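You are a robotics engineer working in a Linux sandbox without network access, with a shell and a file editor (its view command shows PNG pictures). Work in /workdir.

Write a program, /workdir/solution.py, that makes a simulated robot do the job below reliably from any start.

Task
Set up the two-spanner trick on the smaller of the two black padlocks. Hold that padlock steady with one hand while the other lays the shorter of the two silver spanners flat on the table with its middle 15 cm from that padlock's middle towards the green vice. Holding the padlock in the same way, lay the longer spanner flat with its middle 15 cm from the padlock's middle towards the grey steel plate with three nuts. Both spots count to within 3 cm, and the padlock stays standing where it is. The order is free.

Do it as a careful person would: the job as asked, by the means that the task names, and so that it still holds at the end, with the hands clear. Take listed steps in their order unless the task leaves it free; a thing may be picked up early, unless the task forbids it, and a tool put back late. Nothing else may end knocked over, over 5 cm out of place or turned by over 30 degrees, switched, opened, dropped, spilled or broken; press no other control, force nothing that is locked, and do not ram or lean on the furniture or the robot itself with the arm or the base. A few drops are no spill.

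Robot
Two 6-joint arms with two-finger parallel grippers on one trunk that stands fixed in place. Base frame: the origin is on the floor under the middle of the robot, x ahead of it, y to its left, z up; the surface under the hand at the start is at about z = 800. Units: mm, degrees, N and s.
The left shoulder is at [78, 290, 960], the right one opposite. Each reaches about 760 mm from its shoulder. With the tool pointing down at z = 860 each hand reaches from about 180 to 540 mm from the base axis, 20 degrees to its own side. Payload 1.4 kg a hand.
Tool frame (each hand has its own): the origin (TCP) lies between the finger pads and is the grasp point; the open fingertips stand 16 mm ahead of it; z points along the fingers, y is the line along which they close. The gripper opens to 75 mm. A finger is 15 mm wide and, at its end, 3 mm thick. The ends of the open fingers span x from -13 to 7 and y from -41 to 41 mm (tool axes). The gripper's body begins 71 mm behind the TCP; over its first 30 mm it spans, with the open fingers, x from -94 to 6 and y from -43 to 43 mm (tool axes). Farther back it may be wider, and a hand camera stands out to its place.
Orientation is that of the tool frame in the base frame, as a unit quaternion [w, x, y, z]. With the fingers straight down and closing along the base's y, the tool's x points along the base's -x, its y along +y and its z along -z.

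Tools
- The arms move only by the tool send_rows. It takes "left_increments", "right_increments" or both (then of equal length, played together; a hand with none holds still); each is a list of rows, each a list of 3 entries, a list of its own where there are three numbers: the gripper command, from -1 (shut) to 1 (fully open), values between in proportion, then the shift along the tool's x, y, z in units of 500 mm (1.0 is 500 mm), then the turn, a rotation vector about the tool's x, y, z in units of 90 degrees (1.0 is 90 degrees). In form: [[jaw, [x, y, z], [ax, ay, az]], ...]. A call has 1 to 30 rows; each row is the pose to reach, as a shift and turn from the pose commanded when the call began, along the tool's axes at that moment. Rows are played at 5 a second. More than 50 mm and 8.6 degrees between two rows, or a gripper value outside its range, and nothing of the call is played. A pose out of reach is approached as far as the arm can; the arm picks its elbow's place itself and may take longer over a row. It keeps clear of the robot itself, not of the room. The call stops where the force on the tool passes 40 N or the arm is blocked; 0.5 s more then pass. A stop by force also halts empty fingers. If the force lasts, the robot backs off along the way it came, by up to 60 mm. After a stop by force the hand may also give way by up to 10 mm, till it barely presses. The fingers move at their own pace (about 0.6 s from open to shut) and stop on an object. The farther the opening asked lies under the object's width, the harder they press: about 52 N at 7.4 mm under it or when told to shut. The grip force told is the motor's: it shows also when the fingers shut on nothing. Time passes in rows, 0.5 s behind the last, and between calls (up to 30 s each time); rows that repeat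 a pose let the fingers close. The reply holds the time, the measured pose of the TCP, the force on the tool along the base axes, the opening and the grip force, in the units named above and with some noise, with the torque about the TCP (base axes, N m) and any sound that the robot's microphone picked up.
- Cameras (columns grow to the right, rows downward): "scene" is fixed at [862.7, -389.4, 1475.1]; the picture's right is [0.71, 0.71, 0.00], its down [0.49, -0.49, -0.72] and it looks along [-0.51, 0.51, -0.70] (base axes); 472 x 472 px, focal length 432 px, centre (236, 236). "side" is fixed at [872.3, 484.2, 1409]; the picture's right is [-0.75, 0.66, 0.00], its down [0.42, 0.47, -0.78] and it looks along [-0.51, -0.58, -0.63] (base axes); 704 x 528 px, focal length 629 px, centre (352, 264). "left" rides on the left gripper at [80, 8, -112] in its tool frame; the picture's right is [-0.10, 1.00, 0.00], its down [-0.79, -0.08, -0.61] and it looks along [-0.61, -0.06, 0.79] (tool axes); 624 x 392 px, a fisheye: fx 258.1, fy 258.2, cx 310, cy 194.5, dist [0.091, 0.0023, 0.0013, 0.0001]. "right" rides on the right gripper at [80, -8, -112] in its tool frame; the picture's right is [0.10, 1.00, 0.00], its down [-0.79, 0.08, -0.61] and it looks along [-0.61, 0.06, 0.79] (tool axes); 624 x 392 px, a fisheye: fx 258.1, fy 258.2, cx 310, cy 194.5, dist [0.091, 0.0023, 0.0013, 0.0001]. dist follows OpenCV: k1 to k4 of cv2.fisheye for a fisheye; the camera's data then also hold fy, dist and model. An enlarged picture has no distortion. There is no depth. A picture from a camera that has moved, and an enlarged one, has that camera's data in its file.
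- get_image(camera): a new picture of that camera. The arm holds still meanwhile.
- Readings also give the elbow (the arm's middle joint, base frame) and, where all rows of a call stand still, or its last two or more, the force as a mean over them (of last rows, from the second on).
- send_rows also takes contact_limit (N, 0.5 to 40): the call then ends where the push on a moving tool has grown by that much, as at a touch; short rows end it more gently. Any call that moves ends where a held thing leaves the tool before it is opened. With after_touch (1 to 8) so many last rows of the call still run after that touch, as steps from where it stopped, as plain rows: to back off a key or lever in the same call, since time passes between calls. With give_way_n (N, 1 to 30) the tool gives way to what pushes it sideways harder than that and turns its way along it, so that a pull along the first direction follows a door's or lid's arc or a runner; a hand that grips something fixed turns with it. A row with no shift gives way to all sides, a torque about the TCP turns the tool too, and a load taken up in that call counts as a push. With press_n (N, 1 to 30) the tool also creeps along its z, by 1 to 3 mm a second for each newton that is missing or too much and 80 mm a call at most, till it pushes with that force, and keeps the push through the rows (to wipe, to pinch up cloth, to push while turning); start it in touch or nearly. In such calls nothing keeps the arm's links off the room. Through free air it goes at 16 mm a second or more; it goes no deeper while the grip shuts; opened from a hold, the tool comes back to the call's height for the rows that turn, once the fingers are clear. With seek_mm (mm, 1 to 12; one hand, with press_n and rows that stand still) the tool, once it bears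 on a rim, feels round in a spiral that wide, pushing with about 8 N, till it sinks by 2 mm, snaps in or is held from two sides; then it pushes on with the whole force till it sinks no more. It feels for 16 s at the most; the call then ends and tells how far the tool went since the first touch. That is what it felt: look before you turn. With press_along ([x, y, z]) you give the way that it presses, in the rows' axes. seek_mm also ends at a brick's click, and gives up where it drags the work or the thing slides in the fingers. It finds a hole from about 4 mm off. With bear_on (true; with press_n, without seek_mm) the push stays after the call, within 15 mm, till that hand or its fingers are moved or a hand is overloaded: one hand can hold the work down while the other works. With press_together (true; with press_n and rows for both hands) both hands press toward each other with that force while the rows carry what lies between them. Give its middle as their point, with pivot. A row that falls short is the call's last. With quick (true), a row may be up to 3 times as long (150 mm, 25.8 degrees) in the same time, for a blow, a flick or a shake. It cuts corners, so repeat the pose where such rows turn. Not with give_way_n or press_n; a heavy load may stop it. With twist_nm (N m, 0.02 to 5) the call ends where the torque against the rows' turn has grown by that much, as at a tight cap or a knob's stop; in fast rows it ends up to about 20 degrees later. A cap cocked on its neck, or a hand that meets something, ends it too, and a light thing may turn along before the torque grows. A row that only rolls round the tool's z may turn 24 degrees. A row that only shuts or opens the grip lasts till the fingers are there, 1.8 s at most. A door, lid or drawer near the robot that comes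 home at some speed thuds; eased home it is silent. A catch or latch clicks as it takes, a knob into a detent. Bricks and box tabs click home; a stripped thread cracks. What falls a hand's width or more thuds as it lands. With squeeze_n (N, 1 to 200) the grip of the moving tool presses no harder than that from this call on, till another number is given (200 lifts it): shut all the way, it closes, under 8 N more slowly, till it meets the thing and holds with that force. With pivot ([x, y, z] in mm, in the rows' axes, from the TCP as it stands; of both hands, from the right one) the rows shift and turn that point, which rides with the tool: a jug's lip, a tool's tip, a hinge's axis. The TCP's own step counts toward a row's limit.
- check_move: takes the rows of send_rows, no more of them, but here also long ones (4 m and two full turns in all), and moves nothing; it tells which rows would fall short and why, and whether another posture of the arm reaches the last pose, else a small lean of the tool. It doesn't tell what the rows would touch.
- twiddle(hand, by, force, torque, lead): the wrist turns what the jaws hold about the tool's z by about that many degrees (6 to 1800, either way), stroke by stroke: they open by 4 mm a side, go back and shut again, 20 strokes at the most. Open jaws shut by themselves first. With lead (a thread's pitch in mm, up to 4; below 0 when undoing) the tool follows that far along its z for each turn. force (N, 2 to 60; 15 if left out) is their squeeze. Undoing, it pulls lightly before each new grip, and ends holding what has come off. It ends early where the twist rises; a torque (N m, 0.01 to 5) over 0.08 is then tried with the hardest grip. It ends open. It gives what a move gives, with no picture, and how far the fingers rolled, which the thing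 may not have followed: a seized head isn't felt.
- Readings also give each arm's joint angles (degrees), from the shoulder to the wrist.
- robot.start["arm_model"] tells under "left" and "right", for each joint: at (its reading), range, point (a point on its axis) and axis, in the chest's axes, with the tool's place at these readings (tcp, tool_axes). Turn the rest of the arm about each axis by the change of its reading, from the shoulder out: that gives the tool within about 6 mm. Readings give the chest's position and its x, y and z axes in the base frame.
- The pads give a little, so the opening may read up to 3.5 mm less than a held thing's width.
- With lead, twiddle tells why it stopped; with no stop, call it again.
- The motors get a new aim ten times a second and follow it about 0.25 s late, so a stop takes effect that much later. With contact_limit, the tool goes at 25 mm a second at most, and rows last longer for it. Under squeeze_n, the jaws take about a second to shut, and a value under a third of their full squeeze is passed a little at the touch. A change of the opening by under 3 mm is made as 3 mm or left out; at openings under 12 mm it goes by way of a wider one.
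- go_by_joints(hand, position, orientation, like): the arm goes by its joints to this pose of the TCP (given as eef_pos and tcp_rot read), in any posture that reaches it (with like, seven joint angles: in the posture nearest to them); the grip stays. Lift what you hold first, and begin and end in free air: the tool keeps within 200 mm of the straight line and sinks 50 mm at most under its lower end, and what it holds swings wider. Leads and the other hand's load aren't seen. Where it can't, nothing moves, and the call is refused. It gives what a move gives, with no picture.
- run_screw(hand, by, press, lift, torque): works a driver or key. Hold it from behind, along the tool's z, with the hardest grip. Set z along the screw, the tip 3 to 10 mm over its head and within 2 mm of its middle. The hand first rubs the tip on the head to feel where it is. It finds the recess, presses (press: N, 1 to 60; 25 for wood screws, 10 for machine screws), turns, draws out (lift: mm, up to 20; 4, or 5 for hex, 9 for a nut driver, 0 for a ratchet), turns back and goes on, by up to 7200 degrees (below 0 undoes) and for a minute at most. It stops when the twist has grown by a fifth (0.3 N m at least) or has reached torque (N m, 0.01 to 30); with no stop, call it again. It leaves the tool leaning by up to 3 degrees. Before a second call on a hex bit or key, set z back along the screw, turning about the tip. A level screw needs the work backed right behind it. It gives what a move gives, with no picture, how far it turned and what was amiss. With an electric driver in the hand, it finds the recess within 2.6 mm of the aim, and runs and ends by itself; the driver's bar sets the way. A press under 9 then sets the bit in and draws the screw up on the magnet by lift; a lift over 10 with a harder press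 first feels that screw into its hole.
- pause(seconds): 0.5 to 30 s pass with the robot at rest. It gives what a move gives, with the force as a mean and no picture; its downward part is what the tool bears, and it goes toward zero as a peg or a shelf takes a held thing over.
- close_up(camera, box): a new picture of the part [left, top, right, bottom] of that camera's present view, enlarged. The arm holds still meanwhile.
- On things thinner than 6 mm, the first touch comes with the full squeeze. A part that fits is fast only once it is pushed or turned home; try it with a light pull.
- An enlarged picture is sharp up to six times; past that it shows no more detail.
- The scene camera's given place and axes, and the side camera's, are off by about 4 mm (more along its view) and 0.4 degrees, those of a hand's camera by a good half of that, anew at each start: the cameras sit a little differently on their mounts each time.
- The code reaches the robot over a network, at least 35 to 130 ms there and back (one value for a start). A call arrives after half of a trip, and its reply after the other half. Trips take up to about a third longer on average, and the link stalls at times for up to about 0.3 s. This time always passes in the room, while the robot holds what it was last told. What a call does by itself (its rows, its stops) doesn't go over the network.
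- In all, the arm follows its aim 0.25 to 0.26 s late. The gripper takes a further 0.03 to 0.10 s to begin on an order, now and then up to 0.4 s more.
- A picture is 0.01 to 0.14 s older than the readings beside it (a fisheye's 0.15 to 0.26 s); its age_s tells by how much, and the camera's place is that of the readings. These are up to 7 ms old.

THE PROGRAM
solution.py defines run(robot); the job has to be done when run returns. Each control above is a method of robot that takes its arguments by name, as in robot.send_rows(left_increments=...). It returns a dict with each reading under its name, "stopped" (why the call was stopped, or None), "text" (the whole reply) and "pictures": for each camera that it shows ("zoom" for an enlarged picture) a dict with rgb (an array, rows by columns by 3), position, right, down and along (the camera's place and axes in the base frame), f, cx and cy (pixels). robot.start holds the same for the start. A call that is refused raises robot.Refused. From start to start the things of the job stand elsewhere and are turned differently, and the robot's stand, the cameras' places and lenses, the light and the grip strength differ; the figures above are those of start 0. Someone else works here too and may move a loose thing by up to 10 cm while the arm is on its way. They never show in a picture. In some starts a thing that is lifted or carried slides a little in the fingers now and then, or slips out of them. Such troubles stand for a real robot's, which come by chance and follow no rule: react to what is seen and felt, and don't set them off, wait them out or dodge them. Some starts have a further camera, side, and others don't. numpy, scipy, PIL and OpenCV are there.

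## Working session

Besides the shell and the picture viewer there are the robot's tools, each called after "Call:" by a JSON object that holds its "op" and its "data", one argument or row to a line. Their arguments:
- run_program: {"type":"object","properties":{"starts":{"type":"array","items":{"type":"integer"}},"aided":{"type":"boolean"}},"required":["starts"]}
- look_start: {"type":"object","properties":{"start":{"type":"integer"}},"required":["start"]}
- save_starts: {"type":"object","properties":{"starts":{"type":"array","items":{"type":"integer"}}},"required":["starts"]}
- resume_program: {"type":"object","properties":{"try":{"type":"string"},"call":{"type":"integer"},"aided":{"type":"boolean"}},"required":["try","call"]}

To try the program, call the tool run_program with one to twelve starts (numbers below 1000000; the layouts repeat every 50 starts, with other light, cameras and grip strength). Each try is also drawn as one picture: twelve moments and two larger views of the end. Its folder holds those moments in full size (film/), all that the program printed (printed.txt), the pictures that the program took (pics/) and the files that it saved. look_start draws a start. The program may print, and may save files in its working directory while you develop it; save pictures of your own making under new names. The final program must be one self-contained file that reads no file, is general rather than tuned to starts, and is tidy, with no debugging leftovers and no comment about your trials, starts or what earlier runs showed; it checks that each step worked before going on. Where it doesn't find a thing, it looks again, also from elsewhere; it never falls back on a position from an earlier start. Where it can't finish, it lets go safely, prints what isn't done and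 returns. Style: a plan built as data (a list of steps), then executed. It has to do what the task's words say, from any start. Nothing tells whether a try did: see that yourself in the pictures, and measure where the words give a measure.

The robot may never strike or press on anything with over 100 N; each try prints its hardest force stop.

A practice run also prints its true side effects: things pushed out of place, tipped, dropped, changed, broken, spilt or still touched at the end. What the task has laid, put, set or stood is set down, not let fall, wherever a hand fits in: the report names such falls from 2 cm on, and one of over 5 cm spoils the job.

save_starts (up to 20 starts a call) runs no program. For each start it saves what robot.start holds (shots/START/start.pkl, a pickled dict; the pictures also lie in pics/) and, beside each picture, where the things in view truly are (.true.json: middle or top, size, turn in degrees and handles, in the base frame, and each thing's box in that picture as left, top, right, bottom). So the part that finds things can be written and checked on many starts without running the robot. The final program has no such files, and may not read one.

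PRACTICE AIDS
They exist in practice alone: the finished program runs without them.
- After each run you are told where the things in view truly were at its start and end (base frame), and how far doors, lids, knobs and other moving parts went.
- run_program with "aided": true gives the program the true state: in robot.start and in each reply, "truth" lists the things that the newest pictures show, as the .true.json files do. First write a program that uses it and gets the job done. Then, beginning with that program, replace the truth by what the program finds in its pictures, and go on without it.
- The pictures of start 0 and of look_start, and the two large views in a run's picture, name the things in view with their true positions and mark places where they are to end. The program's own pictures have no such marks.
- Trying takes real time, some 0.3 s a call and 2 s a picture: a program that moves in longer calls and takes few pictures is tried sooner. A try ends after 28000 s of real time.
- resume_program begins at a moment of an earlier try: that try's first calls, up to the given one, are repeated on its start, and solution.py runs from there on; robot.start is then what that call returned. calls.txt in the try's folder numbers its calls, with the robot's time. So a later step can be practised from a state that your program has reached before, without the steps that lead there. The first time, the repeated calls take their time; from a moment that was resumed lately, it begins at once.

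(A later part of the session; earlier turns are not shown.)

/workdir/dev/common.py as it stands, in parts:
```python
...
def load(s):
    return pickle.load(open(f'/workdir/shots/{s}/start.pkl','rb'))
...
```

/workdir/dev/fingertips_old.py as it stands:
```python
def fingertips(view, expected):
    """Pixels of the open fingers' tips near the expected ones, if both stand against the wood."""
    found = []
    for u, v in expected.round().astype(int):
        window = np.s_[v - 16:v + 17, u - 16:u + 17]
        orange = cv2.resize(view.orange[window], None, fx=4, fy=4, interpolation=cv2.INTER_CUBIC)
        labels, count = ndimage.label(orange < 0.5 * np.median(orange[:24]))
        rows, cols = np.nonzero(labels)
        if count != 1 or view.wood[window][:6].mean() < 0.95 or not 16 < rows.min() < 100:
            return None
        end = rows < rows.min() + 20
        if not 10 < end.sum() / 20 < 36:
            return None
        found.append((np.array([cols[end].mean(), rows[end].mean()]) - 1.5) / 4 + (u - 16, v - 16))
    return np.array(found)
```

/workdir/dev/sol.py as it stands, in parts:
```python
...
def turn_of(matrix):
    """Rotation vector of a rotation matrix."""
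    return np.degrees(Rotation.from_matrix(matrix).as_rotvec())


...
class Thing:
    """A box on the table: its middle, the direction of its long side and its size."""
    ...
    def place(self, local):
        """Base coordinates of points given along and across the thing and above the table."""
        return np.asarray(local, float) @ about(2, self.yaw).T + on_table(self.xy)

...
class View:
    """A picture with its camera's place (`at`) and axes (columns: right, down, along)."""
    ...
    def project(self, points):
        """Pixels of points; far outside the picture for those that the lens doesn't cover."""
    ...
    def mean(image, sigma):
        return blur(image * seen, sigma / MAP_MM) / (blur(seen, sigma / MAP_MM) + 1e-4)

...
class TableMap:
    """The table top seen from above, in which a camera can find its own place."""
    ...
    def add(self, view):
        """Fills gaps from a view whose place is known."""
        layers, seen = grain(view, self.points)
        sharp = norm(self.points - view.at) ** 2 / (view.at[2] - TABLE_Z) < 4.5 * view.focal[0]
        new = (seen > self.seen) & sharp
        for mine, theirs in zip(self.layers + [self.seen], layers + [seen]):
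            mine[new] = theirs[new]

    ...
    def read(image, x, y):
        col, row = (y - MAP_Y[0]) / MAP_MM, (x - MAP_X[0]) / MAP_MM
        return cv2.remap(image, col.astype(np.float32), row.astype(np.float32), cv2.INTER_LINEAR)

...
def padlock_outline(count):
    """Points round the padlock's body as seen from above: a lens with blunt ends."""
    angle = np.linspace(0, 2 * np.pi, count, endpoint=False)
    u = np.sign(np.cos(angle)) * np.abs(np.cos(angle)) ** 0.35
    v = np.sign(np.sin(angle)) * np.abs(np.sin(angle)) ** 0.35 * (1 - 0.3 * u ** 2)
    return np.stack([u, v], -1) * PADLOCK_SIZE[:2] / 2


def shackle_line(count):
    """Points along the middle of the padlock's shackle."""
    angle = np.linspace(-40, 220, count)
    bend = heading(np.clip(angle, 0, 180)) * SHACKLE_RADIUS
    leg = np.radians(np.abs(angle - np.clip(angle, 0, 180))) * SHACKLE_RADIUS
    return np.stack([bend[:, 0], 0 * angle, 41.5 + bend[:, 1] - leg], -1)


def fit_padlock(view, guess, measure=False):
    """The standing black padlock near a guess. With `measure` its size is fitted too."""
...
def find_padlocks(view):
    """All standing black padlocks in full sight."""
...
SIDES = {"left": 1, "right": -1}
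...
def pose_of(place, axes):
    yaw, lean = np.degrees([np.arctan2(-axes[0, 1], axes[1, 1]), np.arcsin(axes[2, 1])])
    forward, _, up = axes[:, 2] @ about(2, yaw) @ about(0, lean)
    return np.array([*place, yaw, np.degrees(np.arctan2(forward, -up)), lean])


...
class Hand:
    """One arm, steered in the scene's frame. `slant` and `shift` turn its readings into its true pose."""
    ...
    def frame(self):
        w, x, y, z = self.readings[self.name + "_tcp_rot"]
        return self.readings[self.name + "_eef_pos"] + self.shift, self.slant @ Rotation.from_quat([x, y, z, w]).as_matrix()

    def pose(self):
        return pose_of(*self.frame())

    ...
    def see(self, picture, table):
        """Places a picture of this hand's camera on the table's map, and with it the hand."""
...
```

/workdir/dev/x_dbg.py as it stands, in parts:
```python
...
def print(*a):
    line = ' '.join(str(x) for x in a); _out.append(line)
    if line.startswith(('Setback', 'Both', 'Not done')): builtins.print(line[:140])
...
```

```bash
cd /workdir/dev; cat > t_seq.py <<'E'
import pickle,sys,numpy as np
from sol import *
np.set_printoptions(precision=1,suppress=True,linewidth=200)
L=pickle.load(open(f'/workdir/runs/{sys.argv[1]}/log.pkl','rb')); h=sys.argv[2]
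for a in sys.argv[3:]:
  lo,hi=map(int,a.split('-'))
  for i in range(lo,hi+1):
    n,kw,r=L[i]
    if h+'_eef_pos' not in r: print(i,n); continue
    w,x,y,z=r[h+'_tcp_rot']; p=pose_of(np.array(r[h+'_eef_pos']),Rotation.from_quat([x,y,z,w]).as_matrix())
    print(i,n,{k:(len(v) if 'incr' in k else v) for k,v in kw.items() if k!='press_along'},r['time_s'],p,'F',r[h+'_force'],r[h+'_finger_gap'],r[h+'_gripper_force'],(r['stopped'] or '')[:30])
  print()
E
python3 t_seq.py 010_start5 left 39-46 77-82 118-124 160-164 198-204
```

```text
39 send_rows {'left_increments': 4} 94.5 [528.8 330.1 823.1 -90.6  23.5  -0. ] F [-3.4, -0.3, 0.7] 36.0 0.0 
40 send_rows {'left_increments': 2} 95.5 [532.8 330.4 824.  -90.6  23.4   0.7] F [-1.8, 0.1, 0.6] 36.0 0.1 
41 send_rows {'left_increments': 6, 'press_n': 3} 97.3 [535.5 330.8 816.8 -90.6  23.3   1.3] F [-0.1, 0.5, 4.5] 36.0 0.2 
42 send_rows {'left_increments': 4, 'squeeze_n': 200} 98.9 [528.3 330.5 816.6 -90.2  23.7  -0.1] F [-4.3, 0.0, 3.9] 12.8 57.5 
43 send_rows {'left_increments': 3} 100.2 [531.1 331.2 823.4 -90.4  23.6   0.3] F [-5.8, -2.2, -0.5] 12.8 56.8 
44 send_rows {'left_increments': 3} 101.4 [525.6 331.  825.6 -90.4  23.8  -1.1] F [-1.7, -0.5, -3.5] 12.8 57.0 
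45 send_rows {'left_increments': 2} 102.4 [527.9 330.5 835.7 -90.5  23.8  -0.6] F [-2.2, 0.1, -3.4] 12.8 57.2 
46 send_rows {'left_increments': 12} 104.8 [554.4 214.1 842.5 -72.7  23.8   1.4] F [-0.2, -0.4, 0.1] 0.0 43.7 stopped in row 7 (left hand): 

77 send_rows {'left_increments': 3} 177.4 [546.  254.9 826.8 -78.7  22.9   0.9] F [0.5, 0.2, 2.1] 36.0 0.2 
78 send_rows {'left_increments': 6, 'press_n': 3} 179.2 [546.  254.7 817.  -78.7  23.    0.9] F [1.5, -0.6, 4.5] 36.0 0.3 
79 send_rows {'left_increments': 4, 'squeeze_n': 200} 181.0 [543.7 254.8 816.8 -78.6  23.    0.3] F [-1.7, 0.5, 4.2] 12.8 57.1 
80 send_rows {'left_increments': 3} 182.2 [541.9 254.9 822.8 -78.6  22.7  -0.5] F [-6.3, -0.3, -1.1] 12.8 57.5 
81 send_rows {'left_increments': 3} 183.5 [541.1 255.4 827.2 -78.8  22.7  -0.6] F [-2.0, -0.4, -2.3] 12.8 56.5 
82 send_rows {'left_increments': 2} 185.2 [542.9 254.9 831.6 -78.8  22.8  -0.1] F [-0.3, -0.1, -0.1] 0.0 43.3 stopped in row 2 (left hand): 

118 send_rows {'left_increments': 3} 261.7 [539.4 252.9 825.2 -79.1  22.9   0.7] F [-3.7, 0.1, 0.3] 36.0 0.1 
119 send_rows {'left_increments': 6, 'press_n': 3} 263.5 [540.9 252.6 817.3 -79.2  23.    0.8] F [2.0, 0.5, 3.9] 36.0 0.6 
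120 send_rows {'left_increments': 4, 'squeeze_n': 200} 265.2 [537.6 252.1 817.  -78.9  23.2   0.4] F [3.3, 0.7, 5.6] 12.8 56.8 
121 send_rows {'left_increments': 3} 266.4 [534.3 252.5 819.5 -78.9  22.9  -0.6] F [-4.9, 0.3, -1.8] 12.8 56.7 
122 send_rows {'left_increments': 3} 267.6 [535.4 252.1 830.  -79.1  22.9  -0.8] F [-1.3, 1.1, -2.8] 12.8 57.4 
123 send_rows {'left_increments': 2} 268.6 [538.6 251.7 837.4 -79.1  23.2   0.4] F [1.7, 0.4, -2.4] 12.8 57.4 
124 send_rows {'left_increments': 8} 270.5 [562.3 184.2 855.2 -65.5  24.8   2.4] F [0.8, -0.4, 0.0] 0.0 43.4 stopped in row 4 (left hand): 

160 send_rows {'left_increments': 2} 348.9 [542.8 222.2 826.  -76.4  23.3   0.6] F [-6.1, 1.1, -0.4] 36.0 0.0 
161 send_rows {'left_increments': 6, 'press_n': 3} 350.7 [546.6 222.  817.1 -76.2  23.5   1.1] F [-3.7, 0.8, 2.9] 36.0 0.7 
162 send_rows {'left_increments': 4, 'squeeze_n': 200} 352.4 [543.  221.6 817.  -76.   23.8   0.4] F [4.2, 0.0, 4.7] 12.8 57.5 
163 send_rows {'left_increments': 3} 353.6 [539.4 222.1 818.9 -76.1  23.1  -0.4] F [-4.4, -0.4, -2.2] 12.8 57.1 
164 send_rows {'left_increments': 3} 354.7 [544.5 222.3 835.2 -75.9  23.6   0.7] F [-0.7, 0.8, -1.4] 0.0 43.3 stopped in row 3 (left hand): 

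198 send_rows {'left_increments': 3} 429.2 [535.9 225.7 825.1 -77.5  22.5   0.2] F [-8.0, -0.2, -0.2] 36.0 0.0 
199 send_rows {'left_increments': 6, 'press_n': 3} 431.1 [541.  225.4 817.3 -77.4  22.8   1. ] F [3.0, -0.2, 4.1] 36.0 0.2 
200 send_rows {'left_increments': 4, 'squeeze_n': 200} 432.7 [538.6 224.3 817.1 -77.3  22.8   0.4] F [2.4, 0.8, 3.9] 12.8 57.4 
201 send_rows {'left_increments': 3} 433.9 [534.7 224.9 818.2 -77.3  22.5  -0.5] F [-4.1, 0.5, -1.8] 12.8 56.8 
202 send_rows {'left_increments': 3} 435.1 [537.3 224.4 832.5 -77.4  22.5  -0.6] F [5.3, -0.9, -2.9] 12.8 56.6 
203 send_rows {'left_increments': 2} 436.1 [537.8 224.8 837.5 -77.3  22.9   0.4] F [-5.6, 0.0, -1.9] 12.8 56.8 
204 send_rows {'left_increments': 7} 438.1 [578.8 132.  848.6 -53.3  23.4   1.8] F [-7.3, 1.5, -1.5] 12.8 56.9 
```

```bash
cd /workdir/dev; cat > t_tips.py <<'E'
from common import load
from sol import *
import pickle,glob,sys
exec(open('fingertips_old.py').read())
np.set_printoptions(precision=2,suppress=True,linewidth=200)
TIP=np.array([[4.,39,13],[4,-39,13]])
def meas(rd,pic,c,tips=TIP):
    h=Hand(None,rd,c); v=View(pic); place,axes=h.frame()
    P=place+tips@axes.T; ex=v.project(P)
    f=fingertips(v,ex)
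    if f is None: return None,v,ex
    r=optimize.least_squares(lambda e:(v.project(P-axes@e)-f).ravel(),np.zeros(3))
    return np.r_[r.x,np.abs(r.fun).max()],v,ex
if __name__=='__main__':
  E={'left':[],'right':[]}; ims=[]
  for s in range(50):
    rd=load(s)
    for c in SIDES:
        e,v,ex=meas(rd,rd['pictures'][c],c)
        if e is not None: E[c].append(e)
        if s<6:
            for u,w in ex.round().astype(int): ims.append(cv2.resize(v.rgb[w-20:w+30,u-25:u+25],None,fx=4,fy=4,interpolation=cv2.INTER_CUBIC))
  cv2.imwrite('o.jpg',np.vstack([np.hstack(ims[k:k+8]) for k in range(0,24,8)])[:,:,::-1])
  for c in E: print(c,len(E[c]),np.mean(E[c],0),np.std(E[c],0))
  for run in ('010_start5','010_start21','010_start8'):
    L=pickle.load(open(f'/workdir/runs/{run}/log.pkl','rb')); rd=dict(L[0][2]); out={'left':[],'right':[]}
    for i,(n,kw,r) in enumerate(L):
        rd.update(r)
        for c,p in r.get('pictures',{}).items():
            if c in SIDES and rd[c+'_finger_gap']>74:
                e=meas(rd,p,c)[0]; out[c].append(e)
    for c in out:
        ok=np.array([e for e in out[c] if e is not None]); print(run,c,len(ok),'/',len(out[c]),np.median(ok,0) if len(ok) else '',ok.std(0) if len(ok) else '')
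E
python3 t_tips.py
```

```text
left 35 [-1.86 -0.16  2.09  0.14] [2.54 1.62 2.48 0.12]
right 34 [-0.61  0.31  0.58  0.16] [2.4  1.61 2.33 0.13]
010_start5 left 15 / 15 [-1.41  1.59  3.8   0.07] [0.54 0.19 0.22 0.3 ]
010_start5 right 14 / 15 [-0.56 -1.06 -0.9   0.09] [0.9  0.52 1.51 0.1 ]
010_start21 left 7 / 11 [-1.77  0.11 -0.98  0.1 ] [0.36 0.22 0.33 0.14]
010_start21 right 5 / 8 [1.02 0.85 2.98 0.09] [0.15 0.16 0.21 0.04]
010_start8 left 4 / 9 [-3.38  0.56  0.23  0.14] [0.29 0.11 0.37 0.12]
010_start8 right 4 / 9 [-0.4  -0.24  0.48  0.14] [0.23 0.18 0.09 0.07]
```

View /workdir/dev/o.jpg

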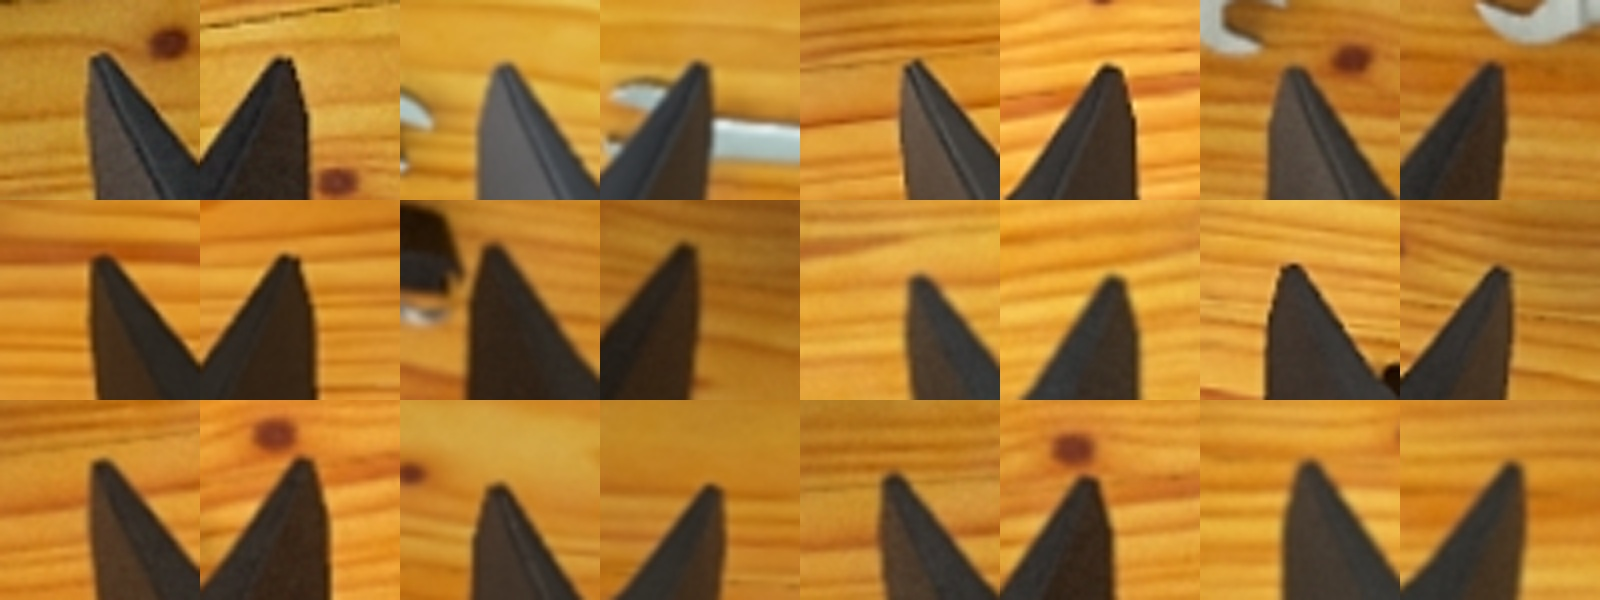

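```bash
cd /workdir/dev; cat > t_loc2.py <<'E'
import sol
from sol import *
import pickle,time,sys,copy
np.set_printoptions(precision=1,suppress=True,linewidth=170)
for run in sys.argv[1:]:
  L=pickle.load(open(f'/workdir/runs/{run}/log.pkl','rb'))
  rd=dict(L[0][2]); H={n:Hand(None,rd,n) for n in SIDES}; table=TableMap(View(rd['pictures']['scene']))
  pad=None
  for i,(n,kw,r) in enumerate(L):
    rd.update(r)
    for c,p in r.get('pictures',{}).items():
        if c=='scene':
            f=find_padlocks(View(p))
            if f and i>0: pad=min(f,key=lambda t:t.length) 
        if c in H:
            h=H[c]; low=h.pose()[2]<960
            if low and h.pose()[4]<45: continue
            if not low and i>25: continue
            sol.GOOD_MATCH=0.65
            h2=copy.copy(h); v=h.see(p,table)
            if not low: table.add(v); continue
            print(run,i,c,'q %.2f'%v.placed,turn_of(h.slant),h.shift,h.pose(),end=' ')
            if v.placed<0.65:
                sol.GOOD_MATCH=v.placed-0.03; v=h2.see(p,table); print('forced %.2f'%v.placed,turn_of(h2.slant),h2.shift,end=' ')
            if pad:
                t=fit_padlock(v,replace(pad,length=38,width=15),measure=True); print('pad',pad.xy,'->',t.xy,round(t.yaw),'%.1f %.2f'%(t.length,t.match),end='')
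            print()
E
python3 t_loc2.py 010_start21 010_start7 010_start12 010_start8 010_start31
```

```text
010_start21 13 right q 0.77 [-0.  -1.   1.3] [-10.2   7.1  -0.5] [629.7  -5.7 903.7  10.8  52.3  -0.6] pad [651.8   4.4] -> [652.4   3.9] 88 37.2 0.99
010_start21 79 left q 0.50 [ 2.1  3.  -1.8] [-13.2  13.2   4.8] [627.4  15.5 905.5  -8.5  51.1  -0.5] forced 0.50 [ 4.2  2.7 -0.2] [ -9.   15.6 -10.4] pad [650.8   4.7] -> [651.9   4.5] -89 37.3 1.00
010_start21 81 left q 0.50 [ 2.1  3.  -1.8] [-13.2  13.2   4.8] [627.3  15.3 905.4  -8.5  51.1  -0.5] forced 0.50 [ 4.3  2.6 -0.1] [ -8.9  15.3 -10.7] pad [650.8   4.7] -> [651.5   4.4] -90 37.3 1.00
010_start21 85 left q 0.63 [ 2.1  3.  -1.8] [-13.2  13.2   4.8] [645.1   4.9 907.2 -28.8  52.8  -0.9] forced 0.63 [ 4.1  2.2 -0. ] [ -9.   11.  -13.7] pad [650.8   4.7] -> [650.7   4.5] -87 37.6 1.00
010_start21 87 left q 0.64 [ 2.1  3.  -1.8] [-13.2  13.2   4.8] [645.3   5.  907.3 -28.8  52.8  -0.9] forced 0.64 [ 4.1  2.2 -0. ] [ -9.   10.9 -13.8] pad [650.8   4.7] -> [650.8   4.4] -88 37.6 1.00
010_start21 118 left q 0.70 [4.1 2.2 0. ] [ -8.2  14.7 -11.7] [621.3  15.3 884.6 -26.3  46.5   2.4] pad [640.3   3.4] -> [640.    2.5] -27 37.6 0.98
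010_start7 174 left q 0.86 [ 1.2 -2.3 -1.3] [-10.1   9.3   1.5] [ 550.9 -166.1  919.1  -46.4   62.2    1.1] pad [ 564.8 -195.1] -> [ 564.7 -194.8] -88 37.3 1.00
010_start12 68 left q 0.83 [1.4 1.4 0.2] [  9.8  -8.6 -11.1] [ 546.4 -246.1  919.6  -49.5   66.1   -0.4] pad [ 723.5 -392.4] -> [ 724.1 -396.9] 89 42.4 1.00
010_start12 106 left q 0.88 [1.3 1.4 0.1] [11.8 -7.2 -9.9] [ 548.6 -244.4  917.6  -50.8   66.2    1.7] pad [ 723.5 -392.4] -> [ 723.9 -396.9] 89 42.2 1.00
010_start8 105 left q 0.80 [-3.8 -3.2 -1.3] [-19.    1.5  14.7] [ 424.2 -249.9  934.5  -59.3   62.4   -3. ] pad [ 451.5 -280.3] -> [ 452.3 -278.7] -88 36.7 0.00
010_start31 26 right q 0.92 [ 2.1  0.3 -1.4] [ 4.2  4.  -1.8] [673.7   5.8 909.1  16.3  57.2   2.5] pad [705.4  19.5] -> [704.5  19.2] 89 36.4 1.00
010_start31 64 right q 0.92 [ 2.2  0.1 -1.4] [ 4.   3.8 -2.2] [673.7   9.2 911.4  12.1  58.1   4.1] pad [705.4  22.5] -> [704.5  21.8] 90 36.3 1.00
010_start31 104 left q 0.85 [ 0.4 -2.8  1.9] [ 2.2 -1.2  8.8] [673.3  32.2 914.4 -13.2  56.6  -1.9] pad [705.1  25.1] -> [704.5  24. ] -88 36.3 1.00
```

```bash
cd /workdir/dev; cat > t_ovp.py <<'E'
import sol
from sol import *
import pickle,time,sys,copy
ims=[]
for run,idx,xy in (('010_start21',[13,118],[(652,4),(640,2)]),('010_start7',[174],[(565,-195)]),('010_start31',[26,104],[(705,19),(705,24)]),('010_start8',[105],[(452,-279)]),('010_start5',[26,243],[(579,-27),(578,-21)])):
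  L=pickle.load(open(f'/workdir/runs/{run}/log.pkl','rb'))
  rd=dict(L[0][2]); H={n:Hand(None,rd,n) for n in SIDES}; table=TableMap(View(rd['pictures']['scene']))
  for i,(n,kw,r) in enumerate(L):
    rd.update(r)
    for c,p in r.get('pictures',{}).items():
        if c in H and (i<10 or i in idx):
            v=H[c].see(p,table)
            if i<10: table.add(v); continue
            t=fit_padlock(v,Thing(np.array(xy[idx.index(i)],float),90,38,15,57),measure=True); k=t.length/38
            print(run,i,t)
            c0=v.project(t.place([0,0,28])).round().astype(int); Z=4; W=56
            im=cv2.getRectSubPix(v.rgb,(2*W+1,2*W+1),(float(c0[0]),float(c0[1]))); im=cv2.resize(im,None,fx=Z,fy=Z,interpolation=cv2.INTER_CUBIC)
            im=(255*(im/255.)**0.7).astype(np.uint8)
            px=lambda P:((v.project(t.place(np.array(P)*k))-c0+W+0.5)*Z-0.5).round().astype(np.int32)
            for z in (0,33): cv2.polylines(im,[px([(*q,z) for q in padlock_outline(36)])],True,(0,255,0),1)
            cv2.polylines(im,[px(shackle_line(30))],False,(0,255,255),1)
            ims.append(im)
cv2.imwrite('o.jpg',np.vstack([np.hstack(ims[k:k+4]) for k in (0,4)])[:,:,::-1])
E
python3 t_ovp.py
```

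```text
010_start21 13 Thing(xy=array([652.40366157,   3.92510436]), yaw=np.float64(87.94335851706995), length=np.float64(37.22844972709426), width=np.float64(14.695440681747733), height=np.float64(55.84267459064139), match=np.float32(0.99212384))
010_start21 118 Thing(xy=array([640.02243825,   2.45675699]), yaw=np.float64(-26.82844521452617), length=np.float64(37.5811018759781), width=np.float64(14.834645477359777), height=np.float64(56.37165281396715), match=np.float32(0.97536397))
010_start7 174 Thing(xy=array([ 564.73611611, -194.86010441]), yaw=np.float64(-88.38655300008719), length=np.float64(37.3642020284321), width=np.float64(14.749027116486356), height=np.float64(56.046303042648155), match=np.float32(0.9999853))
010_start31 26 Thing(xy=array([704.45723261,  19.16154495]), yaw=np.float64(89.25574060978784), length=np.float64(36.356019608903416), width=np.float64(14.351060371935558), height=np.float64(54.53402941335512), match=np.float32(1.0))
010_start31 104 Thing(xy=array([704.49533172,  23.98895663]), yaw=np.float64(-87.94535989762642), length=np.float64(36.305601163492305), width=np.float64(14.33115835401012), height=np.float64(54.458401745238454), match=np.float32(1.0))
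010_start8 105 Thing(xy=array([ 451.44765569, -277.25145532]), yaw=np.float64(-86.55228390825499), length=np.float64(37.34858570240333), width=np.float64(14.742862777264472), height=np.float64(56.022878553605), match=0.0)
010_start5 26 Thing(xy=array([578.7325236 , -26.75603505]), yaw=np.float64(89.60582932475626), length=np.float64(37.69072031658624), width=np.float64(14.877915914441937), height=np.float64(56.53608047487936), match=np.float32(0.84458685))
010_start5 243 Thing(xy=array([578.20120173, -20.98551898]), yaw=np.float64(-88.92735738451046), length=np.float64(36.60149236557857), width=np.float64(14.447957512728383), height=np.float64(54.902238548367855), match=np.float32(0.99994016))
```

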